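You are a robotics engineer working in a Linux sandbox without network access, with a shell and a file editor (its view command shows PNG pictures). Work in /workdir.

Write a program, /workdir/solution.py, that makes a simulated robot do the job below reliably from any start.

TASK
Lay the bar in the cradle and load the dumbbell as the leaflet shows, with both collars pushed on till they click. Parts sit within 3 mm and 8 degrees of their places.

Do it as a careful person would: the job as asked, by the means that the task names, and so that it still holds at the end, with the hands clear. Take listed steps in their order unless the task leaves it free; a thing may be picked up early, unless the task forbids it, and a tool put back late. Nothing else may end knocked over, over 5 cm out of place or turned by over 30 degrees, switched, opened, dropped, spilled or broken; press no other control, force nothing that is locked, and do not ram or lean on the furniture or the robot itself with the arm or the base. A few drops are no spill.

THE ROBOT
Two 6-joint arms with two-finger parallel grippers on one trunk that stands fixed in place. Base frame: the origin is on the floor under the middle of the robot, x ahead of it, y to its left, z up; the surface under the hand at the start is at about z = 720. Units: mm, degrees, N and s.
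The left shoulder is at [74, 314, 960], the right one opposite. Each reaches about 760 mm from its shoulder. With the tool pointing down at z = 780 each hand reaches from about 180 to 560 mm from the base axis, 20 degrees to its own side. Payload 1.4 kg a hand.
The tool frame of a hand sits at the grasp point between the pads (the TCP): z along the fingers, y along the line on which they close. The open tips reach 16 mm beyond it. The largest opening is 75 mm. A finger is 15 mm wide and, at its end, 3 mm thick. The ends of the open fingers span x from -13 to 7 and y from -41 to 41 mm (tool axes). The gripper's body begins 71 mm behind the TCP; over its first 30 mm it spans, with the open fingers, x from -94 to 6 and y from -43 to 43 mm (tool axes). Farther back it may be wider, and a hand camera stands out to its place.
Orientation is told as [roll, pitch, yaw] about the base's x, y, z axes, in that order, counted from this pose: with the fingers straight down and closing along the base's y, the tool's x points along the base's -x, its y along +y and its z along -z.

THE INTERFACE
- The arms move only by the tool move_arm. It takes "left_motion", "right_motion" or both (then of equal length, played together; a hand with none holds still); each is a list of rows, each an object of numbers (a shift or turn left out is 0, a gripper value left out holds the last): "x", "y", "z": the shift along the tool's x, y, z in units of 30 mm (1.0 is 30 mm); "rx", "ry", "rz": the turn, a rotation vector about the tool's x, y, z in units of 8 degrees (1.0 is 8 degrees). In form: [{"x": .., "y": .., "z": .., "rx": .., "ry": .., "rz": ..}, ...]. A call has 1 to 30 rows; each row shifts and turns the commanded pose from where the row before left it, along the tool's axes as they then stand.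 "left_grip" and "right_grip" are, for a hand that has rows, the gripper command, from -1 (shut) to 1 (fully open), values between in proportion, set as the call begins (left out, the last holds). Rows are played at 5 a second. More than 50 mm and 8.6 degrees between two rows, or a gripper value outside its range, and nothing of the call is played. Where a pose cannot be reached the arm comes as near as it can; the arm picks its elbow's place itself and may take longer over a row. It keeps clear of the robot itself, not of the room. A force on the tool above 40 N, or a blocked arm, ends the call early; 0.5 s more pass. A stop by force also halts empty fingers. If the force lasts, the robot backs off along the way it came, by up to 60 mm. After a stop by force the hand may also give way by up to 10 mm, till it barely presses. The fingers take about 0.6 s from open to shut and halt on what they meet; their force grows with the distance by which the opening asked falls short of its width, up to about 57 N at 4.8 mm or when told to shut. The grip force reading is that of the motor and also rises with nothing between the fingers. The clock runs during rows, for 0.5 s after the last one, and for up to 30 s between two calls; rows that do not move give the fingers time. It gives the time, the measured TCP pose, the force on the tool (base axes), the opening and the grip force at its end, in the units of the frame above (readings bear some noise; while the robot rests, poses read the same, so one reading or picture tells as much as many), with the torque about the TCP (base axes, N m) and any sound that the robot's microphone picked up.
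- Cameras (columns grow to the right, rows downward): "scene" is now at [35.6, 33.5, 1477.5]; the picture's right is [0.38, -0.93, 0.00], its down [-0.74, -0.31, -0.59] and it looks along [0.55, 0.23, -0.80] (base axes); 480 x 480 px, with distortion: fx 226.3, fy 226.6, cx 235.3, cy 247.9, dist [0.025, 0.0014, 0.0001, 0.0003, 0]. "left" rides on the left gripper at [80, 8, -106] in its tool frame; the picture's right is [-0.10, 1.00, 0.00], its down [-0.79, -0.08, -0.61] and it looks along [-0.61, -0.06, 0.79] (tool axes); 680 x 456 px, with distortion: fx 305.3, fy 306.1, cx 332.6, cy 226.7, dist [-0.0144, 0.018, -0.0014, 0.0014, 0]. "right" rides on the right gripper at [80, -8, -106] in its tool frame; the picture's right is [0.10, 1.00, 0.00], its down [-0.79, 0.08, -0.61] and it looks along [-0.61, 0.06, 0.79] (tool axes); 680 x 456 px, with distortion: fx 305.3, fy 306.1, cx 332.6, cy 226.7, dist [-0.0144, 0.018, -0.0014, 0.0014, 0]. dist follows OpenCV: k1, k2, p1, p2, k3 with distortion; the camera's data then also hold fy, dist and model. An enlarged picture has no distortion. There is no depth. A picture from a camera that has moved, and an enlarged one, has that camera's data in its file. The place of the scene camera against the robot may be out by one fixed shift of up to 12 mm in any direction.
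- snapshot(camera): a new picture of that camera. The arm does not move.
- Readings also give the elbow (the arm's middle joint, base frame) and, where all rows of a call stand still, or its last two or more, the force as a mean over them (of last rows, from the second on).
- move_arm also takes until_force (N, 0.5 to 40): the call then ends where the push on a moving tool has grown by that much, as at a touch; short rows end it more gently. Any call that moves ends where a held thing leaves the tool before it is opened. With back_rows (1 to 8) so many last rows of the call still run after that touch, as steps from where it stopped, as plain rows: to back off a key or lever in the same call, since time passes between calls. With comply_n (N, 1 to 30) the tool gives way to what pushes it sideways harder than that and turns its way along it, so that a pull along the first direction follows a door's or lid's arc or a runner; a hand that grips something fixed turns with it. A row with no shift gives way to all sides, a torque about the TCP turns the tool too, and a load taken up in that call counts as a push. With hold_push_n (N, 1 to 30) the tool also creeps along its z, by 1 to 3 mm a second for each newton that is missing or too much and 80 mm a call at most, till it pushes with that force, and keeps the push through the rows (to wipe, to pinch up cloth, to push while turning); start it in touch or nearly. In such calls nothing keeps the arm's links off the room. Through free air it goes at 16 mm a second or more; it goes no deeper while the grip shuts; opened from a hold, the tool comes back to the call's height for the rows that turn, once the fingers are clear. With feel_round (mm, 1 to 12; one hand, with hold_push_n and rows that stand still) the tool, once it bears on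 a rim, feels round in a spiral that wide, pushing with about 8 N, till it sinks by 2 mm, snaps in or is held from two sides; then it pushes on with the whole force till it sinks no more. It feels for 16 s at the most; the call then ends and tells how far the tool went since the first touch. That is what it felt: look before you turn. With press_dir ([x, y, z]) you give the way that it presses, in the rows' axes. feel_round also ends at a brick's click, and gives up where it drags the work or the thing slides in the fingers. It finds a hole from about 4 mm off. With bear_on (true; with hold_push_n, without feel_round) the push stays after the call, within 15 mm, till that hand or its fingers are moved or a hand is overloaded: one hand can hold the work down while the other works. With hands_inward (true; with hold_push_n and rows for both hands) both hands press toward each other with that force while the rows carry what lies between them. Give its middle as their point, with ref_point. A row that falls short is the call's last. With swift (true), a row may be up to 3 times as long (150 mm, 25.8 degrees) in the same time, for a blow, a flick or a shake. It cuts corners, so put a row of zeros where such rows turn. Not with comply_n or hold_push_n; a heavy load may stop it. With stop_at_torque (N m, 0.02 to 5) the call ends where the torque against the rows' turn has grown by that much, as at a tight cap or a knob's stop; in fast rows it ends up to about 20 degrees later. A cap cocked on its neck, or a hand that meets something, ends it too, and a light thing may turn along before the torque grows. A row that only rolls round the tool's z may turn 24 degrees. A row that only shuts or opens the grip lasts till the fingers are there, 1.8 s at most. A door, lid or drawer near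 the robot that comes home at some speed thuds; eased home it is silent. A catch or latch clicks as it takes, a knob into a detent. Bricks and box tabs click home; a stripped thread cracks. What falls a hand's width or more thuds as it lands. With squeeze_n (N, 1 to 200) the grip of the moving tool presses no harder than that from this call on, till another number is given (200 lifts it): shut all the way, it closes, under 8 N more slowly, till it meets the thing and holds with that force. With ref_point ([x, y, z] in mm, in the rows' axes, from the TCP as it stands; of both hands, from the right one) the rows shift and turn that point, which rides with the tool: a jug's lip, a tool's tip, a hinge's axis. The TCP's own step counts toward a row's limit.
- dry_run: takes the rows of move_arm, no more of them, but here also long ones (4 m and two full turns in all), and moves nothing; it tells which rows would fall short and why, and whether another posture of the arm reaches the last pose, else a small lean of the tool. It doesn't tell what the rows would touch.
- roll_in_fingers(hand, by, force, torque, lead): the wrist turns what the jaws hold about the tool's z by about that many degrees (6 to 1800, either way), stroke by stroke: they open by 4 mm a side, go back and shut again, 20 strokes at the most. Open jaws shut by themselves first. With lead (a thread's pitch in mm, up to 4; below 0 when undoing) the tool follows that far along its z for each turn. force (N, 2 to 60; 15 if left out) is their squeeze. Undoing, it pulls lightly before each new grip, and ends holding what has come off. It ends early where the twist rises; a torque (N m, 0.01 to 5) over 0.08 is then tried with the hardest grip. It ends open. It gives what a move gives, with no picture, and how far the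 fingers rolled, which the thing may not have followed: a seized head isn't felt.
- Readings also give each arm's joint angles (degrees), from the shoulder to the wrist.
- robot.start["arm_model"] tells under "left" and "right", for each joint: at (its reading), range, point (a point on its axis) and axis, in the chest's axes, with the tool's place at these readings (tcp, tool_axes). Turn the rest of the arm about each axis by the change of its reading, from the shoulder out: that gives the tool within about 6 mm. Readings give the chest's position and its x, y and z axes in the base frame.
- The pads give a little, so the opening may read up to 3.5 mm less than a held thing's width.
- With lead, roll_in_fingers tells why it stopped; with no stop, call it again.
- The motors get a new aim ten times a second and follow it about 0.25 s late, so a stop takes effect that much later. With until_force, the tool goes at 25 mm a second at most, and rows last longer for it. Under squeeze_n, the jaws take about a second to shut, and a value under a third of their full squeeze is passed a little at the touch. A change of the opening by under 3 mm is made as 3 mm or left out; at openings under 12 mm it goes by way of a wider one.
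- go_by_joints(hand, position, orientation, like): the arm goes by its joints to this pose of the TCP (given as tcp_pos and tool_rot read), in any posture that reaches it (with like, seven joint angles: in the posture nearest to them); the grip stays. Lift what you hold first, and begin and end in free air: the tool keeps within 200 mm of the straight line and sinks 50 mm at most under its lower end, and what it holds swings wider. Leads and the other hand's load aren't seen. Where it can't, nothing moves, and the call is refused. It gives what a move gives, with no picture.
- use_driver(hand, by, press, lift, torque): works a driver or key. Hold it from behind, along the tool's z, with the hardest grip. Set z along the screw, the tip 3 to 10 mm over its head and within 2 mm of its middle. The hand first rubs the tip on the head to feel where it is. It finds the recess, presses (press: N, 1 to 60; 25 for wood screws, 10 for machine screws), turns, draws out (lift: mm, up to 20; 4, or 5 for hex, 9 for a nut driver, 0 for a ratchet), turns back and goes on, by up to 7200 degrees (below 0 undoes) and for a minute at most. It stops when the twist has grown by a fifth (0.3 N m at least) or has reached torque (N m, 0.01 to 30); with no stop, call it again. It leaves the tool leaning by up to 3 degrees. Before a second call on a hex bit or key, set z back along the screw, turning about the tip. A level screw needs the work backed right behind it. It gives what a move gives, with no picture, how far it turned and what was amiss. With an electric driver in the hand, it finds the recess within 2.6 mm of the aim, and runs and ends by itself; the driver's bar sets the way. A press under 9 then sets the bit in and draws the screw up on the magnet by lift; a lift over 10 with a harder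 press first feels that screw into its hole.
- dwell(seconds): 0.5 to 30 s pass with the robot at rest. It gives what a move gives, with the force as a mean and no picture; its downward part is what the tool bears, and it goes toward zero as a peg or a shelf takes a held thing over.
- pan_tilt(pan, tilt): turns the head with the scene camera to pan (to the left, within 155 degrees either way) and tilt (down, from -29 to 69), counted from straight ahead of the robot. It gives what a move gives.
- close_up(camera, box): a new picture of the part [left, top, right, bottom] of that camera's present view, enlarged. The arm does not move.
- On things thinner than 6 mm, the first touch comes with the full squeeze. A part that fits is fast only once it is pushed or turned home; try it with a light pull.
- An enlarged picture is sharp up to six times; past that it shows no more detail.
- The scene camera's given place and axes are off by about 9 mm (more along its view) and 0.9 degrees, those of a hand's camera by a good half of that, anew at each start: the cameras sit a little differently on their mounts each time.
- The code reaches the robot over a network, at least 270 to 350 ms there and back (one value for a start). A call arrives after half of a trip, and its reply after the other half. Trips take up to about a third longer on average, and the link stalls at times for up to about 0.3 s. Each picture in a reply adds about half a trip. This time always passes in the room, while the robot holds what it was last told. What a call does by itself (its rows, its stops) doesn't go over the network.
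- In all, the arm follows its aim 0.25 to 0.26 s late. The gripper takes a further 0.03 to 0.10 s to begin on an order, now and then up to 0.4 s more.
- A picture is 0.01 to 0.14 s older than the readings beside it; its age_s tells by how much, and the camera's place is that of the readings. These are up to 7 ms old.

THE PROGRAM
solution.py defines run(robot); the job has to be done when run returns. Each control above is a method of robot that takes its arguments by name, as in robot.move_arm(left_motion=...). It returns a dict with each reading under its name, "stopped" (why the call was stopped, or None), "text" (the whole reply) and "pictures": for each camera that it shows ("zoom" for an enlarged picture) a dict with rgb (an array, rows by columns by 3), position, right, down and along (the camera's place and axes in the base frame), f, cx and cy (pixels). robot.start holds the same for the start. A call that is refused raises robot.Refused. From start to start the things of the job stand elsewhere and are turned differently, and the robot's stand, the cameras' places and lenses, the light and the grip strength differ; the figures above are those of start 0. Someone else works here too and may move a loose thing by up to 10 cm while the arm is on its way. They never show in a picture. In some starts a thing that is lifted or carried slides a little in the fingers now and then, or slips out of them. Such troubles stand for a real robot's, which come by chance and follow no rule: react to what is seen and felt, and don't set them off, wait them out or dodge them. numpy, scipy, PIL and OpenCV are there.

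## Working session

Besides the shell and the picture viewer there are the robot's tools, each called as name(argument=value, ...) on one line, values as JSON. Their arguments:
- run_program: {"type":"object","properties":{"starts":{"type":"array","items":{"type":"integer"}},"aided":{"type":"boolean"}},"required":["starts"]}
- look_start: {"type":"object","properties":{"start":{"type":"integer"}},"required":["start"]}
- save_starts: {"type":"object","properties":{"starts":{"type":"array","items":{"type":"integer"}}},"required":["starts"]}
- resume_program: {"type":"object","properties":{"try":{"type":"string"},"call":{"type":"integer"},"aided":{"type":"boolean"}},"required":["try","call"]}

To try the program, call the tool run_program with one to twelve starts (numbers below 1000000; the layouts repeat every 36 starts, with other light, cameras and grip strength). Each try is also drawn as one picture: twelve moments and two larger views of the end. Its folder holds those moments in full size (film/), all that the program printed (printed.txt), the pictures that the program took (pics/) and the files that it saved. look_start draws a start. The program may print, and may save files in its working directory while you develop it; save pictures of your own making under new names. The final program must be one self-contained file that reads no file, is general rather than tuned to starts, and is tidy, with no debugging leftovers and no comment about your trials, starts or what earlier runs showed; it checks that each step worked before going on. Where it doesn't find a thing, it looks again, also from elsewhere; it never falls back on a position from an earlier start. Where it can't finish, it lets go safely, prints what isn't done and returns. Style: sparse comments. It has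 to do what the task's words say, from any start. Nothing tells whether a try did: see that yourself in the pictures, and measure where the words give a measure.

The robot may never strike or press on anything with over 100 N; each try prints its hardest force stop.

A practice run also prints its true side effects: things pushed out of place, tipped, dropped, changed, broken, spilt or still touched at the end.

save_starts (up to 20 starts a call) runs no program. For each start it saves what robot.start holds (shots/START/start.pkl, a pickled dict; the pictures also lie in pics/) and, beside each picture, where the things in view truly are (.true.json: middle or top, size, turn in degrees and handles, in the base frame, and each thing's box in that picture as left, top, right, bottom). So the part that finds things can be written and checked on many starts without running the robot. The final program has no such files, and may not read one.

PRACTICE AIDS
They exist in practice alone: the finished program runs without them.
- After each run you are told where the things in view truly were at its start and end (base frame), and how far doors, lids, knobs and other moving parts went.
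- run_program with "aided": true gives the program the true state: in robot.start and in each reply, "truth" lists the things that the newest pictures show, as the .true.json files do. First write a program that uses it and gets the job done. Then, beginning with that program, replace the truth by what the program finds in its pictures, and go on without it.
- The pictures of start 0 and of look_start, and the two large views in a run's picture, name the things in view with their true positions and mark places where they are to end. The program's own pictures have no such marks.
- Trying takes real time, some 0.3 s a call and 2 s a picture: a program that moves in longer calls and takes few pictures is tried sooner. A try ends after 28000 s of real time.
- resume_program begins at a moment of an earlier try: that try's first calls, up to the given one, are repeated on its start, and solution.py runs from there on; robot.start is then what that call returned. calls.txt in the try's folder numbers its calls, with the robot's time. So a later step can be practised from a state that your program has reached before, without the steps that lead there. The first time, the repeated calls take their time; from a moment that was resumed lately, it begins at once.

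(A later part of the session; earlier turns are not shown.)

```bash
cd /workdir && cat src/g_job.py src/h_run.py
```

```text
# ---------------------------------------------------------------- the job

WORK_AREA = ((230, 700), (-340, 660))
WIDE_AREA = ((230, 780), (-600, 660))


class Job:
    def __init__(self, robot):
        self.robot = robot
        self.world = World(robot)
        self.left, self.right = self.arms = list(self.world.arms.values())
        self.calibrated, self.active, self.dropped = set(), self.left, False
        self.faults = (Trouble, robot.Refused, ValueError)

    # ---- moving and looking

    def other(self, arm):
        return self.right if arm is self.left else self.left

    def travel(self, arm, T, opening=None):
        arm.take_command()
        arm.follow(Planner(self.world, arm).route(T), opening)

    def park(self, arm):
        T = pose([170, 540 * arm.sign, 1000], hand_rot(50 * arm.sign, 0))
        if gap(arm.T, T)[0] > 50:
            self.travel(arm, T)

    def best_arm(self, cost):
        """The least cost that an arm's planner gives, and that arm."""
        return min(((cost(Planner(self.world, arm, alone=True)) + 3 * (arm is not self.active), arm)
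                    for arm in self.arms), key=first)

    def use(self, arm):
        self.park(self.other(arm))
        self.active = arm
        if arm not in self.calibrated and self.world.cradle.known:
            self.calibrate(arm)
            self.calibrated.add(arm)

    def overview(self, points, pan=10, tilt=56):
        for arm in self.arms:
            self.park(arm)
        self.robot.pan_tilt(pan=pan, tilt=tilt)
        self.world.take("scene")
        return self.world.take("scene", points)

    def survey(self):
        world, view = self.world, self.overview(box([260, 800], [-340, 620], [TABLE]))
        world.search(view, world.leaflet, ((500, 830), (-50, 400)))
        for thing in sorted(world.marks, key=lambda t: t is not world.bar):
            world.search(view, thing, WORK_AREA)

    def hover(self, arm, spot, distance=150, turn=0, least_lean=0):
        """Point the hand's camera at a spot of the table."""
        middle, planner = np.r_[spot[:2], TABLE + 30], Planner(self.world, arm)
        heading = np.degrees(np.arctan2(*(middle - arm.chain.point[0])[1::-1]))
        options = []
        for swing, lean, more in itertools.product((0, 1), range(least_lean, 66, 5), range(0, 400, 25)):
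            yaw = heading if swing else heading / 2 + turn
            T = pose(middle, hand_rot(yaw, lean)) @ pose(-(distance + more) * EZ)
            options.append((planner.strain(T) + 5 * swing + lean / 50 + more / 10, T))
        free = (T for _, T in sorted(options, key=first) if planner.clearance(T, OPEN) > 12)
        self.travel(arm, next(free, arm.T), OPEN)

    def calibrate(self, arm):
        """Learn how the arm's readings and its camera are off, from views of the things."""
        world = self.world
        plates = [t.centre for t in world.parts[BLUE if arm is self.left else YELLOW] if t.known]
        for turn, distance in ((0, 200), (25 * arm.sign, 150)):
            self.hover(arm, np.mean([world.cradle.centre] * 2 + plates, axis=0), distance, turn, 30)
            view = world.take(arm.side)
            world.observe_fingers(view)
            world.register(view)
            for thing in world.marks:
                if thing.known:
                    world.observe(view, thing)

    def locate(self, thing):
        """Seek a lost thing from the head, then with each hand's camera all over the table."""
        world = self.world
        for area, pan, tilt in ((WORK_AREA, 10, 56), (WIDE_AREA, 0, 50)):
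            if world.search(self.overview(box(*area, [TABLE]), pan, tilt), thing, area, True):
                debug("located", thing.name, world.offset(thing), thing.axis, thing.in_slot)
                return
        for arm, ys in ((self.left, (480, 280, 80)), (self.right, (-80, -280))):
            self.use(arm)
            for spot in box((350, 560), ys, [TABLE]):
                self.hover(arm, spot, 230)
                world.look(arm.side)
                if self.spot(arm, thing, spot):
                    return
        raise Trouble(f"the {thing.name} is not found")

    def sight(self, arm, thing, play=5.0):
        """Whether the hand's camera finds a thing at or near its believed place."""
        world = self.world
        thing.loosen(0.3, [0.4, 0, 0.4])
        if world.bar.end is not None:
            world.bar.loosen([0.4, 0.4, 0], [0, 0, 0.3])
        return world.look(arm.side, thing, play) or world.observe(world.whole[arm.side], thing, 12)

    def spot(self, arm, thing, near):
        """Whether a thing can be made out, however it lies, around a place in the hand's last picture."""
        world, view = self.world, self.world.whole[arm.side]
        thing.known = bool(world.search(view, thing, [(c - 125, c + 125) for c in near[:2]], True)
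                           and world.observe(view, thing))
        debug("spot", thing.name, thing.known, world.offset(thing), thing.axis, thing.in_slot)
        return thing.known

    def find(self, arm, thing):
        """Look at a thing that lies about. Tells whether it was where it was believed to be."""
        if self.sight(arm, thing):
            return True
        believed = thing.centre
        if not thing.holder and not self.spot(arm, thing, believed):
            thing.refuted.append(believed)
            raise Trouble(f"the {thing.name} is not where it was")
        return False

    def watch(self, arm):
        """See how the held thing lies in the fingers, between which it may have slid or swung."""
        world, thing = self.world, arm.held
        if self.sight(arm, thing):
            return
        held = thing.block.value
        world.filter.loosen(thing.block, thing.slack(4))
        for swing in (6, -6, 12, -12, 20, -20, 30, -30, 0):
            thing.block.value = pose(R=about(EY, swing)) @ held
            if world.observe(world.whole[arm.side], thing):
                debug("swing", swing)
                return
        debug("unseen")
        if not arm.holds():
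            raise Trouble(f"the {thing.name} is no longer in the hand")

    # ---- gripping

    def seize(self, arm, thing, end=None):
        world = self.world

        def grasp(back=0):
            return hold.hand(thing.centre, thing.axis, turn) @ pose(-back * EZ)
        for back in (80, 50, 50, 50):
            _, hold, turn = Planner(world, arm).grasp(thing, end)
            if hold:
                self.travel(arm, grasp(back), OPEN)
            else:
                self.hover(arm, thing.centre, back + 80)
            if self.find(arm, thing) and back == 50:
                break
        else:
            raise Trouble(f"the {thing.name} is not clearly seen")
        if not hold:
            raise Trouble(f"the {thing.name} cannot be gripped as it lies")
        arm.slide(grasp(30), 4, opening=hold.width + 14)
        arm.settle(grasp(30), grasp(48), 3)
        if arm.miss(grasp(30)) > 8:
            raise Trouble(f"the hand does not line up with the {thing.name}")
        arm.slide(grasp(), 5)
        self.sight(arm, thing)
        arm.settle(grasp(), grasp(16), 2)
        arm.grip(0)
        debug(thing.name, "opening", arm.opening, apply(inv(arm.T), thing.centre) - hold.at)
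        if abs(arm.opening + 1 - hold.width) > 3.5:
            raise Trouble(f"the fingers missed the {thing.name}")
        aside = apply(inv(arm.T), thing.centre)[1] - hold.at[1]
        drawn = aside - np.clip(aside, -1.5, 1.5)
        thing.pass_to(arm, spread(1, [2, 0, 2]) * (1 + drawn ** 2 / 8))
        thing.block.value = shifted(thing.block.value, -drawn * EY)
        thing.hold, thing.in_slot, thing.refuted = hold, False, []
        arm.held, arm.set_down = thing, arm.T
        for other in world.things:
            if other.in_slot:
                other.loosen([1, 1, 0], [0, 0, 0.7])

    def pick(self, arm, thing, end):
        self.seize(arm, thing, end)
        arm.bears = thing.kind.weight
        arm.slide(shifted(arm.T, 45 * EZ), 6)
        self.watch(arm)

    def release(self, arm):
        thing = arm.held
        arm.push, arm.bears, arm.way = np.zeros(3), 0, np.zeros(6)
        arm.follow([arm.q], free=False)
        if thing.holder is arm:
            thing.pass_to(None, spread(0.5, [1, 0, 1]))
        arm.held = None
        arm.grip(arm.opening + (6 if arm.opening < 20 and not thing.holder else 12))
        arm.slide(arm.T @ pose(-50 * EZ), 6)

    def put_down(self, arm, T):
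        self.travel(arm, shifted(T, 45 * EZ))
        arm.slide(T, 3, free=False)
        self.release(arm)

    def hand_over(self, giver, end):
        """Pass a part to the other hand, for a better hold."""
        world, thing, taker = self.world, giver.held, self.other(giver)
        self.use(giver)
        self.travel(giver, Planner(world, giver).offer(thing))
        self.watch(giver)
        self.active = taker
        self.seize(taker, thing, end if Planner(world, taker).grasp(thing, end)[1] else None)
        T = pose(world.cradle.centre - 105 * EX, hand_rot(0, 20))
        lowest = apply(T @ thing.block.value, thing.kind.shape.points)[:, 2].min()
        taker.bears, taker.set_down = thing.kind.weight, shifted(T, (TABLE + 2 - lowest) * EZ)
        with contextlib.suppress(Trouble):
            taker.follow([taker.q], free=False)
        self.release(giver)
        taker.slide(taker.T @ pose(-40 * EZ), 6)
        self.park(giver)
        self.watch(taker)

    # ---- putting things in place

    def carrier(self, arm, end):
        """Gives the tool pose that has the held thing at a place, told from the seated bar's middle."""
        thing = arm.held
        cost, turn = Planner(self.world, arm).placement(thing.kind, thing.hold, end)
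        if turn is None:
            raise Trouble(f"the {arm.side} arm cannot bring the {thing.name} to its place")
        debug(arm.side, "lean", round(np.degrees(np.arctan2(turn[0, 2], -turn[2, 2]))), round(cost, 1))

        def at(x=0.0, y=0.0, z=0.0, tilt=0.0):
            held, frame = thing.block.value, self.world.frame() @ pose([x, y * (end or 1), z], about(EX, tilt))
            return Hold(held[:3, 3], held[:3, 1]).hand(frame[:3, 3], frame[:3, 1], turn)
        return at

    def line_up(self, arm, at, place, run_up, within):
        """Look and correct till the held thing is at a place."""
        for _ in range(3):
            arm.settle(at(*place), at(*np.add(place, run_up)), within)
            self.watch(arm)
            if arm.miss(at(*place)) < 1.3 * within:
                break

    def lay_bar(self, arm):
        world, bar = self.world, self.world.bar
        at = self.carrier(arm, 0)
        self.travel(arm, at(z=50))
        self.watch(arm)
        for low in (0, 1, -1, 0):
            self.line_up(arm, at, (0, 0, 22), (0, 0, 18), 2.5 if low else 1.1)
            before = world.offset(bar)  # dev
            if low:
                # One shoulder goes down first, beside its post, and is drawn against it.
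                arm.slide(at(0, 8 * low, 24, -6 * low), 3)
                arm.slide(at(0, 8 * low, 11, -6 * low), 3, free=False)
                debug("low", world.offset(bar), bar.axis)
                arm.push = -low * world.cradle.axis
                arm.slide(at(0, -4 * low, 11, -6 * low), 2, free=False)
                debug("drawn", world.offset(bar), bar.axis)
            arm.slide(at(0, -4 * low, 1 if low else 5), 3, free=False)
            arm.push = np.zeros(3)
            debug("peck", low, before, world.offset(bar), bar.axis)
            if world.offset(bar)[2] < 9.5:
                break
        else:
            raise Trouble("the bar does not go into the cradle")
        arm.bears -= 1
        arm.slide(at(z=-1), 2, free=False)
        self.watch(arm)
        self.release(arm)
        self.sight(arm, bar)
        debug("bar", world.offset(bar))
        if norm(world.offset(bar)) > 5:
            raise Trouble("the bar does not lie in the cradle")
        bar.put(world.frame(), spread([0.6, 0.6, 0.3], [0.1, 0.01, 0.6]), world.cradle.rates())
        bar.end, bar.home = 0, True

    def make_room(self, end):
        """Draw a plate rest a little aside if it bars the way onto a sleeve."""
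        world = self.world
        parts = [t for t in world.things if t.in_slot and end * world.offset(t)[1] > 0]
        bodies = [t.slot for t in parts] + [t for t in parts if t.kind is not BLUE]
        way = apply(world.frame(), np.vstack([BLUE.shape.few + end * (BAR_END + y) * EY for y in range(-35, 16, 10)]))

        def room(shift):
            return min((t.kind.shape.distance(apply(inv(t.T), way - shift)).min() for t in bodies), default=99)
        if room(0) > 3:
            return
        shifts = [about(EZ, angle) @ EX * mm for mm in range(10, 32, 3) for angle in range(0, 360, 15)]
        shift = max(shifts, key=lambda s: min(room(s), 11) - norm(s) / 20)
        thing = min(parts, key=lambda t: norm(world.offset(t)))
        arm = self.best_arm(lambda planner: planner.grasp(thing)[0])[1]
        self.use(arm)
        self.seize(arm, thing)
        before, goal = thing.T, shifted(arm.T, shift)
        arm.slide(goal, 4, free=False)
        for force in np.arange(1, 9, 0.5):
            debug("drag", force, shift, thing.centre - before[:3, 3], thing.axis)
            if (thing.centre - before[:3, 3]) @ unit(shift) > norm(shift) - 4:
                break
            arm.tug(goal, force * unit(shift))
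        self.release(arm)
        thing.in_slot = True
        moved = thing.T @ inv(before)
        for part in parts:
            T = thing.T if part is thing else moved @ part.T
            part.put(upright(T, part.slot.centre[2] - TABLE), spread([4, 4, 0.5], [1, 0.1, 3]), thing.rates())
        self.find(arm, thing)
        debug("room", room(0))

    def thread(self, arm, end):
        world, thing = self.world, arm.held
        kind, at = thing.kind, self.carrier(arm, end)
        mouth = BAR_END + kind.half

        def depth():
            return end * world.offset(thing)[1]
        # The way to the far end leads low past the front of the cradle rather than over the bar.
        planner = Planner(world, arm)
        for y, x in itertools.product((-60, 80), (-85, -100, -115)):
            T = at(x, y, kind.radius - 8)
            if depth() < y - 20 and planner.strain(T) < 15 and planner.clearance(T, arm.opening, carried=thing) > 15:
                self.travel(arm, T)
        self.travel(arm, at(0, mouth + 8, kind.radius + 25))
        self.watch(arm)
        arm.slide(at(0, mouth + 8), 6)
        planner = Planner(world, arm)
        run_up = max(((0, 18, 0), (0, 12, 12), (0, 4, 18)), key=lambda r: min(
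            8, planner.clearance(at(0, mouth + 3 + r[1], r[2]), arm.opening, [world.bar], thing)))
        # The camera judges distance worst, so later tries aim nearer and farther.
        sight = unit(apply(inv(world.frame()), arm.camera[:3, 3])[::2])
        for attempt in range(10):
            x, z = aim = (0, -2, 2, -4, 4)[attempt // 2] * sight
            if attempt % 2:
                turns = np.linspace(0, 6 * np.pi, 26)
                spiral = (2 + turns / 3) * [np.sin(turns), np.cos(turns)]
                middle = aim - 0.7 * (world.offset(thing)[::2] - aim)
                path = [arm.joints_for(at(x, mouth - 14, z)) for x, z in [*(middle + spiral.T), aim]]
            else:
                self.line_up(arm, at, (x, mouth + 3, z), run_up, 1.4)
                path = arm.line(at(x, mouth - 14, z), 3)
            before = world.offset(thing)  # dev
            arm.follow(path, free=False)
            self.watch(arm)
            debug("  try", before, world.offset(thing))
            if depth() < mouth - 7:
                break
        else:
            arm.slide(at(0, mouth + 7), 6)
            raise Trouble(f"the {thing.name} does not go onto the sleeve")
        # A finger is in the way of the yellow plate's last stretch.
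        goal = seat(kind) + (12 if kind is YELLOW else 0)
        for force in (0.5, 2, 4):
            arm.push = -force * end * world.bar.axis
            arm.slide(at(0, goal), 3, free=False)
            debug("  push", force, world.offset(thing))
            if depth() < goal + (1.5 if kind is BLUE else 5):
                break
        self.release(arm)
        self.hang(thing, end, depth(), 1.5)
        thing.home = self.sight(arm, thing, 0) and kind is BLUE and depth() < seat(kind) + 1.5
        debug(thing.name, world.offset(thing))

    def hang(self, thing, end, depth, doubt):
        """Believe a part to be on a sleeve."""
        bar = self.world.bar
        thing.put(bar.T @ pose([0, end * depth, -0.8]), spread([0.6, doubt, 0.6], [2 * doubt, 0.01, 2 * doubt]),
                  bar.rates())
        thing.end = end

    def press(self, thing):
        """Squeeze a part home along the sleeve, with the other finger behind the bar's shoulder."""
        world, kind, end = self.world, thing.kind, thing.end
        hold = Hold([0.5, 0, TIP + GRIP + 1], EY, seat(kind) + kind.half - GRIP_END)

        def span():
            return max(hold.width, end * world.offset(thing)[1] + kind.half - GRIP_END)

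        def place():
            return end * (GRIP_END + span() / 2) * EY

        def at(back=0):
            return hold.hand(apply(world.bar.T, place()), world.bar.axis, turn) @ pose(-back * EZ)
        cost, arm = self.best_arm(lambda planner: planner.posture(hold, [place()])[0])
        self.use(arm)
        turn = Planner(world, arm).posture(hold, [place()])[1]
        if turn is None:
            raise Trouble(f"no arm can press the {thing.name} home")
        self.travel(arm, at(55), OPEN)
        self.sight(arm, thing, 0)
        arm.slide(at(18), 5, opening=span() + 14)
        arm.settle(at(18), at(36), 2.5)
        arm.slide(at(), 3, free=False)
        clicks = arm.clicks
        arm.grip(0, 6)
        over = arm.opening - hold.width
        debug("press", arm.side, round(cost, 1), apply(inv(world.bar.T) @ arm.T, hold.at), round(over, 1), "snap" * (arm.clicks - clicks))
        thing.home = -3.5 < over < (1.5 if arm.clicks > clicks else 0.7)
        for part in world.marks if thing.home else ():
            if part.end == end:
                self.hang(part, end, seat(part.kind), 0.5)
        arm.grip(span() + 14)
        arm.slide(at(55), 6)
        thing.loosen([0, 0 if thing.home else 4, 0], 0)
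        if not self.sight(arm, thing, 0) and over < -3.5:
            thing.known, thing.end = False, None
            raise Trouble(f"the {thing.name} has come off the sleeve")
        if not thing.home:
            raise Trouble(f"the {thing.name} does not go home")

    # ---- the steps

    def mount(self, kind):
        """Put one thing of a kind in its place, with the arm that does it best."""
        world = self.world
        things = [t for t in world.marks if t.kind is kind]
        ends = [end for end in ((0,) if kind is BAR else (1, -1)) if all(t.end != end for t in things)]
        if not any(t.known and t.end is None for t in things):
            self.locate(next(t for t in things if not t.known))
        loose = sorted((t for t in things if t.known and t.end is None),
                       key=lambda t: (not t.holder, abs(world.offset(t)[1])))

        @functools.cache
        def plan(thing, end):
            if thing.holder:
                return Planner(world, thing.holder).placement(kind, thing.hold, end)[0], thing.holder
            return self.best_arm(lambda planner: planner.fetch(thing, end))

        def effort(order):
            return sum(min(plan(t, end)[0], 500) - end * world.offset(t)[1] / 10 for t, end in zip(loose, order))
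        thing, end = loose[0], min(itertools.permutations(ends), key=effort)[0]
        cost, arm = plan(thing, end)
        debug("plan", arm.side, end, round(min(cost, 999)))
        if not thing.holder:
            if cost >= DETOUR and self.other(arm) not in self.calibrated:
                self.use(self.other(arm))
            self.use(arm)
            self.pick(arm, thing, end if cost < DETOUR else None)
        for _ in range(0 if kind is BAR else 2):
            if Planner(world, thing.holder).placement(kind, thing.hold, end)[1] is None:
                self.hand_over(thing.holder, end)
        self.use(thing.holder)
        if kind is BAR:
            self.lay_bar(thing.holder)
        else:
            self.thread(thing.holder, end)

    def advance(self, kind):
        """Get one more thing of a kind home."""
        def unseated():
            return [t for t in self.world.marks if t.end is not None and not t.home]
        if not unseated():
            self.mount(kind)
        for thing in unseated():
            self.press(thing)

    def tidy(self, thing, place):
        """Put a stand back if something that fell has knocked it aside."""
        if not thing.known:
            self.locate(thing)
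        arm = thing.holder or self.best_arm(lambda planner: planner.grasp(thing)[0])[1]
        self.use(arm)
        if not thing.holder:
            self.hover(arm, thing.centre)
            self.find(arm, thing)
        place = min(place, place @ pose(R=about(EZ, 180)), key=lambda T: gap(T, thing.T)[1])
        if not thing.holder and np.greater(gap(place, thing.T), (35, 20)).any():
            self.pick(arm, thing, None)
        debug("tidy", gap(place, thing.T))
        if thing.holder:
            self.put_down(arm, place @ inv(thing.block.value))

    def recover(self, arm):
        """Get the hand clear after a step has failed, and see what has become of its load."""
        world, thing = self.world, arm.held
        arm.push = np.zeros(3)
        if not thing:
            arm.grip(arm.opening + 14)
            if arm.T[2, 3] < TABLE + 140 or self.other(arm).held:
                arm.slide(arm.T @ pose(-40 * EZ), 6)
            return
        arm.grip(0)
        x, y, z = world.offset(thing)
        end, threaded = int(np.sign(y)), BAR_END + thing.kind.half - abs(y)
        on_sleeve = world.bar.home and np.hypot(x, z) < 12 and threaded > -8
        if arm.holds():
            if on_sleeve:
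                arm.slide(shifted(arm.T, end * (threaded + 14) * world.bar.axis), 4, free=False)
            arm.slide(shifted(arm.T, np.clip(TABLE + 125 - thing.centre[2], 0, 45) * EZ), 6)
            return
        self.release(arm)
        if on_sleeve and threaded > thing.kind.half:
            self.hang(thing, end, abs(y), 4)
        else:
            self.dropped = True
            thing.loosen(5, 5)
            self.hover(arm, thing.centre)
            world.look(arm.side)
            self.spot(arm, thing, thing.centre)

    def persist(self, step, *arguments):
        for tries_left in range(5, -1, -1):
            try:
                return step(*arguments)
            except self.faults:
                debug("TROUBLE", repr(sys.exc_info()[1])[8:])
                with contextlib.suppress(*self.faults):
                    self.recover(self.active)
                if not tries_left:
                    raise

    def work(self):
        world = self.world
        self.persist(self.survey)
        if not world.cradle.known:
            self.persist(self.locate, world.cradle)
        self.persist(self.advance, BAR)
        for end in (1, -1):
            self.persist(self.make_room, end)
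        for kind, parts in world.parts.items():
            while not all(part.home for part in parts):
                self.persist(self.advance, kind)
        if self.dropped and world.bar_rest.seen:
            self.persist(self.tidy, world.bar_rest, world.bar_rest.T)

    def empty_hands(self):
        for arm in self.arms:
            if arm.held:
                self.use(arm)
                self.put_down(arm, arm.set_down)

    def finish(self):
        """Leave the hands empty and clear, and tell what a last look finds amiss."""
        world = self.world
        with contextlib.suppress(*self.faults):
            self.persist(self.empty_hands)
        with contextlib.suppress(*self.faults):
            view = self.persist(self.overview, apply(world.frame(), box([-90, 90], [-140, 140], [-70, 50])))
            for thing in world.marks:
                if thing.home or thing is world.cradle:
                    thing.loosen(1, [2, 0, 2])
                    thing.home = world.observe(view, thing) is not False
                    debug("last", thing.name, thing.merit)
        for thing in world.marks:
            if thing.kind.radius and not thing.home:
                print(f"Not done: a {thing.name} is not seen in its place.")
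        if sum(arm.clicks for arm in self.arms) < 2:
            print("Not done: fewer than two collars were heard to click.")


def run(robot):
    job = Job(robot)
    try:
        job.work()
    except job.faults as trouble:
        print(f"The job cannot be finished: {trouble}.")
    job.finish()
```

```bash
cd /workdir && cat src/a_base.py src/b_shapes.py src/c_view.py
```

```text
import contextlib
import functools
import itertools
import types

import cv2
import numpy as np
from scipy.spatial import ConvexHull
from scipy.spatial.transform import Rotation

EX, EY, EZ = np.eye(3)
DOWN = np.diag([-1.0, 1.0, -1.0])
TABLE = 720.0


# ---------------------------------------------------------------- poses

def unit(v):
    v = np.asarray(v, float)
    return v / np.maximum(np.linalg.norm(v, axis=-1, keepdims=True), 1e-12)


def norm(v):
    return float(np.linalg.norm(v))


def first(items):
    return items[0]


def rot(vec):
    return cv2.Rodrigues(np.asarray(vec, float).reshape(3, 1))[0]


def rotvec(R):
    return Rotation.from_matrix(R).as_rotvec()


def about(axis, degrees):
    return rot(unit(axis) * np.radians(degrees))


def pose(p=(0, 0, 0), R=None):
    T = np.eye(4)
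    T[:3, 3] = p
    if R is not None:
        T[:3, :3] = R
    return T


def inv(T):
    return pose(-T[:3, :3].T @ T[:3, 3], T[:3, :3].T)


def apply(T, points):
    return np.asarray(points, float) @ T[:3, :3].T + T[:3, 3]


def shifted(T, by):
    return pose(T[:3, 3] + by, T[:3, :3])


def gap(A, B):
    """Distance (mm) and angle (degrees) between two poses."""
    c = (np.trace(A[:3, :3].T @ B[:3, :3]) - 1) / 2
    return norm(A[:3, 3] - B[:3, 3]), float(np.degrees(np.arccos(np.clip(c, -1, 1))))


def blend(A, B, s):
    turn = rotvec(A[:3, :3].T @ B[:3, :3])
    return pose(A[:3, 3] + s * (B[:3, 3] - A[:3, 3]), A[:3, :3] @ rot(s * turn))


def upright(T, height):
    """The pose at a height over the table with the y axis of T made level."""
    return pose([*T[:2, 3], TABLE + height], rot(EZ * np.arctan2(-T[0, 1], T[1, 1])))


def hand_rot(yaw, lean):
    """Fingers down, leant forward by lean, then turned about the vertical."""
    return about(EZ, yaw) @ about(EY, -lean) @ DOWN


# ---------------------------------------------------------------- kinematics

class Chain:
    """Six-joint model of one arm; angles in radians."""

    def __init__(self, start, side):
        m = start["arm_model"][side]
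        use = [0, 1, 3, 4, 5, 6]
        chest = np.array(start["chest position"], float)
        self.at = np.radians(m["at"])[use]
        self.range = np.radians(m["range"])[use]
        self.range[2, 0] += np.radians(16.5)  # keeps the elbow off full stretch
        self.point = np.array(m["point"], float)[use] + chest
        self.axis = unit(np.array(m["axis"], float)[use])
        R = Rotation.from_matrix(np.array(m["tool_axes"]).T).as_matrix()
        self.tool = pose(m["tcp"] + chest, R)
        p, a = self.point, self.axis
        wrist = p[5] + a[5] * ((p[4] - p[5]) @ a[5])
        self.wrist = apply(inv(self.tool), wrist)
        out = np.cross(a[1], EZ)
        self.heading = np.arctan2(out[1], out[0])
        flat = [complex((x - p[0]) @ out, x[2]) for x in (p[1], p[2], p[3], wrist)]
        self.shoulder = flat[0]
        self.links = np.diff(flat)
        self.sign5 = np.sign(a[4] @ np.cross(R[:, 2], a[1]))
        self.sign6 = np.sign(a[5] @ R[:, 2])
        self.wrist_at = self._wrist_angles(R, a[1])

    @staticmethod
    def _wrist_angles(R, across):
        n = np.cross(across, R[:, 2])
        return np.array([np.arcsin(np.clip(R[:, 2] @ across, -1, 1)), np.arctan2(-n @ R[:, 1], n @ R[:, 0])])

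    def frames(self, q):
        T = np.eye(4)
        points, axes = [], []
        for p, a, d in zip(self.point, self.axis, q - self.at):
            points.append(apply(T, p))
            axes.append(T[:3, :3] @ a)
            R = rot(a * d)
            T = T @ pose(p - R @ p, R)
        return T @ self.tool, np.array(points), np.array(axes)

    def fk(self, q):
        return self.frames(q)[0]

    def jacobian(self, q, at=None):
        T, points, axes = self.frames(q)
        at = T[:3, 3] if at is None else at
        return np.vstack([np.cross(axes, at - points).T, axes.T])

    def ik(self, T):
        """Joint angles for a tool pose, or None where the arm is too short."""
        R = T[:3, :3]
        w = apply(T, self.wrist)
        dx, dy = w[:2] - self.point[0][:2]
        heading = np.arctan2(dy, dx)
        out = np.array([np.cos(heading), np.sin(heading), 0])
        last = complex(R[:, 2] @ out, R[2, 2])
        l1, l2, l3 = abs(self.links)
        reach = complex(np.hypot(dx, dy), w[2]) - l3 * last / abs(last) - self.shoulder
        c = (abs(reach) ** 2 - l1 * l1 - l2 * l2) / (2 * l1 * l2)
        if abs(c) > 1:
            return None
        bend = np.exp(-1j * np.arccos(c))
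        upper = reach / (l1 + l2 * bend)
        turn = -np.angle(np.array([upper, upper * bend, last]) / self.links)
        d5, d6 = self._wrist_angles(R, np.array([-out[1], out[0], 0])) - self.wrist_at
        q = self.at + [(heading - self.heading) * self.axis[0][2], turn[0], turn[1] - turn[0],
                       turn[2] - turn[1], d5 * self.sign5, d6 * self.sign6]
        mid = self.range.mean(1)
        return (q - mid + np.pi) % (2 * np.pi) - np.pi + mid

    def margin(self, q):
        """Degrees to the nearest joint end."""
        if q is None:
            return -90.0
        return float(np.degrees(min((q - self.range[:, 0]).min(), (self.range[:, 1] - q).min())))


# ---------------------------------------------------------------- shapes

def box(xs, ys, zs):
    return np.stack(np.meshgrid(xs, ys, zs, indexing="ij"), -1).reshape(-1, 3).astype(float)


def lathe(profile, n=48):
    """Points of a solid turned about y, from (radius, y) pairs."""
    a = np.arange(n) * 2 * np.pi / n
    return np.vstack([np.c_[r * np.cos(a), np.full(n, y), r * np.sin(a)] for r, y in profile])


class Shape:
    """A union of convex solids, with sample points along their edges."""

    def __init__(self, solids, step=2.5):
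        self.planes, rows = [], []
        for k, points in enumerate(solids):
            hull = ConvexHull(points)
            normals = hull.equations[:, :3]
            self.planes.append(np.unique(hull.equations.round(4), axis=0))
            for i, m in zip(*np.nonzero(hull.neighbors > np.arange(len(normals))[:, None])):
                j = hull.neighbors[i, m]
                if normals[i] @ normals[j] < 0.9999:
                    a, b = points[np.delete(hull.simplices[i], m)]
                    n = max(1, round(norm(b - a) / step))
                    rest = [*unit(b - a), *normals[i], *normals[j], k]
                    rows += [[*(a + (b - a) * (t + 0.5) / n), *rest] for t in range(n)]
        self.points, self.tangent, self.face1, self.face2, solid = np.hsplit(np.array(rows), [3, 6, 9, 12])
        self.solid = solid[:, 0]
        self.few = np.random.default_rng(0).permutation(self.points)[:500]
        self.radius = np.linalg.norm(self.points, axis=1).max()

    def hides(self, eye, points, grow, far=1.0, own=None):
        """Which sight lines meet the shape before far times the distance of their point."""
        hidden = np.zeros(len(points), bool)
        if not len(points) or np.linalg.norm(np.cross(unit(points - eye), eye), axis=1).min() > self.radius + grow:
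            return hidden
        for k, planes in enumerate(self.planes):
            rate = (points - eye) @ planes[:, :3].T + 1e-9
            t = (grow - planes[:, :3] @ eye - planes[:, 3]) / rate
            hit = np.where(rate < 0, t, 0).max(1) < np.where(rate > 0, t, far).min(1)
            hidden |= hit if own is None else hit & (own != k)
        return hidden

    def outline(self, eye, creases=False):
        """Silhouette points seen from eye, with their outward normals; on request all sharp edges too."""
        sight = eye - self.points
        first, second = ((sight * face).sum(1) > 0 for face in (self.face1, self.face2))
        sharp = creases & first & ((self.face1 * self.face2).sum(1) < 0.5)
        i = np.nonzero((first != second) | sharp)[0]
        i = i[~self.hides(eye, self.points[i], 0.4, 1.0 if creases else 3.0, self.solid[i])]
        normals = unit(np.cross(self.tangent[i], sight[i]))
        return self.points[i], normals * np.sign((normals * (self.face1[i] + self.face2[i])).sum(1))[:, None]

    def distance(self, points):
        return np.min([(points @ p[:, :3].T + p[:, 3]).max(1) for p in self.planes], axis=0)


GRIP_END, SHOULDER, BAR_END, SLEEVE, GRIP = 58.0, 66.0, 119.0, 12.5, 14.0
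SEAT_HEIGHT = 68.0
TIP = 16.0


def forked_stand(base, inner, outer, top, mouth, notch):
    """A plate with two notched posts."""
    solids = [base]
    for s in (-1, 1):
        ys = (s * inner, s * outer)
        solids.append(box((-24, 24), ys, (1, notch)))
        horn = ((25.8, 1), (25.8, top), (mouth, top), (15, top - 4.7), (15, 1))
        solids += [np.array([[t * x, y, z] for y in ys for x, z in horn]) for t in (-1, 1)]
    return solids


def bar_solids():
    solids = [lathe([(GRIP, -59), (GRIP, 59)], 32)]
    for s in (-1, 1):
        solids.append(lathe([(20.8, s * GRIP_END), (20.8, s * SHOULDER)], 32))
        solids.append(lathe([(SLEEVE, s * 65), (SLEEVE, s * (BAR_END - 2)), (SLEEVE - 2, s * BAR_END)], 32))
    return solids


def disc(radius, half, chamfer):
    r, h = radius - chamfer, half - chamfer
    return [lathe([(r, -half), (radius, -h), (radius, h), (r, half)], 2 * int(radius))]


# Sections of a finger: z, front x, back x, inner y, outer y.
FINGER = [(TIP, 6.7, -5.6, 0.0, 2.8), (-11.3, 7, -29.1, 0.9, 7.5), (-45, 7, -56.6, 2.7, 21.7), (-64, 7, -94, 4, 30)]


def finger_solids(opening, sections):
    return [np.array([[x, s * (opening / 2 + y), z] for z, front, back, inner, outer in sections[k:k + 2]
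                      for x in (front, back) for y in (inner, outer)])
            for s in (-1, 1) for k in range(len(sections) - 1)]


@functools.lru_cache(maxsize=200)
def finger_shape(opening):
    return Shape(finger_solids(opening, FINGER[:3]), 1.5)


@functools.lru_cache(maxsize=200)
def hand_shape(opening, camera_y=None):
    wide = max(52, opening / 2 + 31)
    solids = [box((-100, 8), (-wide, wide), (-95, -62)), box((-100, -14), (-30, 30), (-200, -95))]
    if camera_y is not None:
        solids.append(box((70, 98), (camera_y - 14, camera_y + 14), (-128, -98)))
    return Shape(finger_solids(opening, FINGER) + solids, 7)


class Kind:
    def __init__(self, colour, solids, radius=0.0, half=0.0, weight=0.0, slot_height=0.0, step=2.5):
        self.colour, self.shape = colour, Shape(solids, step)
        self.radius, self.half, self.weight, self.slot_height = radius, half, weight, slot_height
        if slot_height:
            walls = box((-0.66 * radius, 0.66 * radius), (-half - 5, half + 5), (-slot_height, -0.6 * radius))
            self.slot = Kind("wood", [walls], step=4)


CRADLE = Kind("dark", forked_stand(box((-44.8, 44.8), (-60, 60), (0, 5.7)), 43.1, 56.9, 73.8, 19.2, 51)
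              + [box((-66.2, 66.2), (-11.2, 11.2), (0, 3))])
BAR = Kind("steel", bar_solids(), 21, BAR_END, 5.3)
BLUE = Kind("blue", disc(47.7, 7, 2), 48, 7, 4.9, 58, 1.5)
YELLOW = Kind("yellow", disc(36.8, 5.5, 2), 37, 5.5, 2.5, 47, 1.5)
PLATES = (BLUE, YELLOW)
COLLAR = Kind("red", disc(21.8, 11, 1.6), 22, 11, 0.5, 32, 1.5)
BAR_REST = Kind("wood", forked_stand(box((-26, 26), (-55, 55), (0, 6)), 41.2, 52.8, 34, 16, 18))
LEAFLET = Kind("paper", [np.array([[x, y, z] for y in (-210, 210) for x, z in ((0, 0), (193, 0), (134, 265))], float)],
               step=8)


# ---------------------------------------------------------------- pictures

PAINTS = ("blue", "yellow", "red")


def ramp(x, low, high):
    return np.clip((x - low) / (high - low), 0, 1)


def chroma(rgb):
    """Blue against red, green against both, and brightness, all as logarithms."""
    r, g, b = np.moveaxis(np.log(np.asarray(rgb, np.float32) + 6), -1, 0)
    return np.stack([b - r, g - (r + b) / 2, g], -1)


def likeness(colour, c, table, gloss):
    """How well colours suit a material, judged against the colour of the table. Pure white counts as gloss."""
    u, v, w = np.moveaxis(c - table, -1, 0)
    glare = gloss * ramp(c[..., 2], 5.49, 5.53)
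    if colour == "blue":
        return np.maximum(ramp(u, 0.5, 0.8), 0.6 * glare)
    if colour == "yellow":
        return np.maximum(ramp(v - 0.1 * u, 0.09, 0.2) * ramp(w, -1.6, -1.1) * ramp(-u, 0, 0.15), glare)
    if colour == "red":
        return ramp(-v - 0.3 * u, 0.17, 0.35) * ramp(-v, 0.05, 0.15) * ramp(0.3 * v - u, -0.25, -0.1)
    if colour == "wood":
        return ramp(-u - 2 * v, 0.08, 0.18) * ramp(v, -0.2, -0.1) * ramp(w, -1.0, -0.7) * ramp(u, -0.8, -0.6)
    if colour == "paper":
        return ramp(0.15 * u - v, 0.025, 0.055) * ramp(u, -0.03, 0.03) * ramp(-u, -0.4, -0.3) * ramp(w, -0.5, -0.3)
    grey = ramp(u, 0.1, 0.22) * ramp(-u, -0.8, -0.6)
    if colour == "dark":
        return grey * ramp(-w, -0.2, 0.1)
    if colour == "finger":
        return np.maximum(ramp(-w, 0.1, 0.8), 0.7 * grey)
    return grey * ramp(w, -0.6, -0.25)


def sample(image, uv):
    uv = np.asarray(uv, np.float32)
    return cv2.remap(image, uv[..., 0], uv[..., 1], cv2.INTER_LINEAR, borderMode=cv2.BORDER_REPLICATE)


class View:
    """A picture without distortion, and the camera's pose as the robot tells it."""

    def __init__(self, camera, picture):
        self.camera = camera
        rgb, self.f = np.ascontiguousarray(picture["rgb"]), picture["f"]
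        self.centre = np.array([picture["cx"], picture["cy"]]) - 0.5
        self.size = np.array(rgb.shape[1::-1])
        if picture.get("dist") is not None:
            ideal = np.array([[self.f, 0, self.centre[0]], [0, self.f, self.centre[1]], [0, 0, 1]])
            K = ideal.copy()
            K[1, 1] = picture.get("fy", self.f)
            maps = cv2.initUndistortRectifyMap(K, np.array(picture["dist"], float), None, ideal,
                                               rgb.shape[1::-1], cv2.CV_32FC1)
            rgb = cv2.remap(rgb, *maps, cv2.INTER_CUBIC, borderMode=cv2.BORDER_REPLICATE)
        self.rgb = cv2.GaussianBlur(rgb.astype(np.float32), (0, 0), 0.7)
        axes = np.array([picture[k] for k in ("right", "down", "along")], float).T
        self.told = pose(picture["position"], Rotation.from_matrix(axes).as_matrix())
        self.chroma = chroma(self.rgb)
        self.gloss = 0.8 * ramp((self.rgb[..., 1] > 240).mean(), 0.16, 0.06)
        self.light = min(1.0, self.rgb.mean() / 105)
        self.table = None
        self._maps = {}

    def project(self, X):
        return X[..., :2] / np.maximum(X[..., 2:], 1) * self.f + self.centre

    def shows(self, X, border=5):
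        uv = self.project(X)
        return (X[..., 2] > 25) & (uv > border).all(-1) & (uv < self.size - 1 - border).all(-1)

    def map(self, colour, blur=0):
        if (colour, blur) not in self._maps:
            self._maps[colour, blur] = (cv2.blur(self.map(colour), (2 * blur + 1,) * 2) if blur else
                                        np.float32(likeness(colour, self.chroma, self.table, self.gloss)))
        return self._maps[colour, blur]

    def contrast(self, colour, uv, normals, width):
        """For each candidate outline: how much more the inside has the colour than the outside."""
        image = self.map(colour, int(width * 0.7))
        return (sample(image, uv - width * normals) - sample(image, uv + width * normals)).mean(-1)

    def stands_out(self, colour, X, normals):
        """The contrast of outlines given in the camera's frame."""
        return self.contrast(colour, self.project(X), unit(normals[:, :2]), max(2.5, 3 * self.f / X[..., 2].mean()))

    def edges(self, colour, uv, normals, reach):
        """For every half pixel along each normal: where the likeliest edge nearby lies, and how clear it is."""
        t = np.arange(-2 * reach - 7, 2 * reach + 8) / 2
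        line = uv[:, None] + normals[:, None] * t[:, None]
        along = normals[:, None, ::-1] * [1, -1]
        rgb = sum(sample(self.rgb, line + k * along) for k in (-1, 0, 1)) / 3
        c = chroma(rgb)
        like = likeness(colour, c, self.table, self.gloss)
        sheen = 0.5 * ramp(c[..., 2] - self.table[2], 0.1, 0.3) * ramp(c[..., 0] - self.table[0], 0, 0.15)
        inside, outside = np.maximum(like, sheen * (colour in PAINTS))[:, 3:-11], like[:, 12:-2]
        suits = (inside + 0.2) * (1.15 - outside) + {"steel": 0.8, "finger": 0.3, "dark": 0.4}.get(colour, 0)
        slope = np.linalg.norm(rgb[:, 2:] - rgb[:, :-2], axis=-1)
        a, b, c, t = slope[:, 5:-7], slope[:, 6:-6], slope[:, 7:-5], t[7:-7]
        sharp = 1 - np.minimum(slope[:, 1:-11], slope[:, 11:-1]) / (b + 1e-6)
        clear = ((b >= a) & (b > c)) * ramp(b / self.light, 2.5, 14) * ramp(sharp, 0.35, 0.75) * np.minimum(suits, 1)
        place = t + 0.25 * np.clip((a - c) / np.minimum(a - 2 * b + c, -1e-6), -1, 1)
        best = (clear[:, None] / (1 + ((t - t[:, None]) / 2) ** 2)).argmax(2)
        return np.take_along_axis(place, best, 1), np.take_along_axis(clear, best, 1)


# ---------------------------------------------------------------- estimation

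def twist(d):
    return pose(d[:3], rot(d[3:]))


def adjoint(T):
    R = T[:3, :3]
    return np.block([[R, np.cross(T[:3, 3], R.T).T], [np.zeros((3, 3)), R]])


def spread(mm, degrees):
    """Covariance of a twist."""
    return np.diag(np.r_[np.broadcast_to(mm, 3), np.radians(np.broadcast_to(degrees, 3))] ** 2)


class Filter:
    """One Kalman filter over all poses and calibration terms, in blocks of six."""

    def __init__(self):
        self.blocks = []
        self.cov = np.zeros((0, 0))

    def add(self, value, cov):
        block = types.SimpleNamespace(value=value, at=slice(len(self.cov), len(self.cov) + 6))
        self.blocks.append(block)
        self.cov = np.pad(self.cov, (0, 6))
        self.loosen(block, cov)
        return block

    def loosen(self, block, cov):
        self.cov[block.at, block.at] += cov

    def rows(self, *parts):
        H = np.zeros((6, len(self.cov)))
        for block, matrix in parts:
            H[:, block.at] += matrix
        return H

    def reset(self, block, value, H, cov):
        """Give a block a new value, whose error is H times the state's plus noise."""
        F = np.eye(len(self.cov))
        F[block.at] = H
        self.cov = F @ self.cov @ F.T
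        block.value = value
        self.loosen(block, cov)

    def update(self, H, prior, moved, posterior):
        """Take in that H times the state, of covariance prior, was found to have moved."""
        gain = self.cov @ H.T @ np.linalg.inv(prior)
        self.cov -= gain @ (prior - posterior) @ gain.T
        self.cov = (self.cov + self.cov.T) / 2
        step = gain @ moved
        for block in self.blocks:
            d = step[block.at]
            if block.value.ndim == 1:
                block.value = block.value + d
                continue
            block.value, carry = block.value @ twist(d), adjoint(inv(twist(d)))
            self.cov[block.at] = carry @ self.cov[block.at]
            self.cov[:, block.at] = self.cov[:, block.at] @ carry.T


def image_outline(view, M, outline, most=None):
    """Pixels of a body's outline, their normals, and their change with a twist of the body."""
    points, normals = (a[::len(a) // most + 1] if most else a for a in outline(M))
    X, R = apply(M, points), M[:3, :3]
    rates = (R[None, :2] - (X[:, :2] / X[:, 2:])[..., None] * R[2]) * (view.f / X[:, 2])[:, None, None]
    rates = np.concatenate([rates, np.cross(points[:, None], rates)], -1)
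    return view.project(X), unit((normals @ R.T)[:, :2]), rates


def rough_fit(view, M, prior, outlines):
    """The twist from the pose M (camera frame) that best lays coloured outlines on the picture."""
    rng = np.random.default_rng(0)
    stiffness = np.linalg.inv(prior)
    d, cov = np.zeros(6), prior * 1.5
    for _ in range(10):
        parts = [(colour, *image_outline(view, M @ twist(d), outline, 120)) for colour, outline in outlines]
        parts = [part for part in parts if len(part[1]) >= 15]
        if not parts:
            return None
        tries = rng.normal(size=(700, 6)) @ np.linalg.cholesky(cov).T
        merit, widest = -0.004 * (((d + tries) @ stiffness) * (d + tries)).sum(1), 0
        for colour, uv, normals, rates in parts:
            J = np.einsum("ni,nij->nj", normals, rates)
            width = np.sqrt(((J @ cov) * J).sum(1).mean())
            widest = max(widest, width)
            moved = uv + (rates @ tries.T).transpose(2, 0, 1)
            merit += view.contrast(colour, moved, normals, np.clip(width / 2, 2.5, 10)) / len(parts) ** 0.5
        if widest < 2:
            break
        best = tries[np.argsort(-merit)[:20]]
        d, cov = d + best[:6].mean(0), np.cov(best.T) + 0.08 * cov
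    return d


def edge_fit(view, colour, M, prior, outline, d, reach, starts):
    """Improve the twist d on the picture's edges, from a number of starts around it."""
    uv, normals, rates = image_outline(view, M @ twist(d), outline, 400)
    if len(uv) < 15:
        return None
    place, clear = view.edges(colour, uv, normals, reach)
    # Points on one stretch of outline err together, so they share one vote.
    alike = (normals @ normals.T - 1) / 0.35 ** 2 - ((uv - uv[:, None]) ** 2).sum(2) / (2 * 40 ** 2)
    vote = 1 / (4 + np.exp(alike).sum(1))
    # The last unknown is a common shift of all edges, as blur and glare make it.
    J = np.c_[np.einsum("ni,nij->nj", normals, rates), np.ones(len(uv))]
    base = np.pad(np.linalg.inv(prior), (0, 1))
    base[6, 6] = 0.35 ** -2
    scatter = np.linalg.cholesky(np.linalg.inv(base / 4 + J.T @ J / len(J) * (4 / reach) ** 2))
    steps = np.random.default_rng(0).normal(size=(starts, 7)) @ scatter.T * np.linspace(0, 1.2, starts)[:, None]
    d, i, squares = np.r_[d, 0], np.arange(len(J)), (J[:, :, None] * J[:, None]).reshape(-1, 49)

    def nearest():
        at = steps @ J.T
        j = np.rint(2 * (at + reach)).astype(int).clip(0, 4 * reach)
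        return place[i, j], clear[i, j], place[i, j] - at
    for scale in (3, 2, 1.5, 1.2, 1.2):
        offset, good, miss = nearest()
        weight = vote * good / (1 + (miss / scale) ** 2) ** 2 / 0.22 ** 2
        info = base + (weight @ squares).reshape(-1, 7, 7)
        steps = np.linalg.solve(info, ((weight * offset) @ J - base @ d)[..., None])[..., 0]
    _, good, miss = nearest()
    scores = (vote * good * np.exp(-0.5 * miss ** 2)).sum(1) - 0.08 * (((d + steps) @ base) * (d + steps)).sum(1)
    k = scores.argmax()
    found = (abs(miss[k]) < 1.3) & (good[k] > 0.15)
    washed_out = sample(view.rgb, (uv + normals * (J @ steps[k])[:, None])[None])[0].min(1) > 235
    return types.SimpleNamespace(twist=(d + steps[k])[:6], cov=np.linalg.inv(info[k])[:6, :6], score=scores[k],
                                 support=vote @ found / (vote @ np.where(washed_out & ~found, 0.2, 1)))


def fit_outline(view, colour, M, prior, outline):
    """Fit a body's pose in the camera's frame to the edges in the picture.

    Gives the twist from M, its covariance, a score and the share of the outline that lies on edges,
    or None if too little of the body is in view.
    """
    improve = functools.partial(edge_fit, view, colour, M, prior, outline)
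    rough = rough_fit(view, M, prior, [(colour, outline)])
    fits = [improve(np.zeros(6), 10, 80), improve(np.zeros(6), 26, 200), rough is not None and improve(rough, 10, 80)]
    fit = max(filter(None, [improve(f.twist, 5, 30) for f in fits if f]), key=lambda f: f.score, default=None)
    return fit and improve(fit.twist, 3, 1)
```

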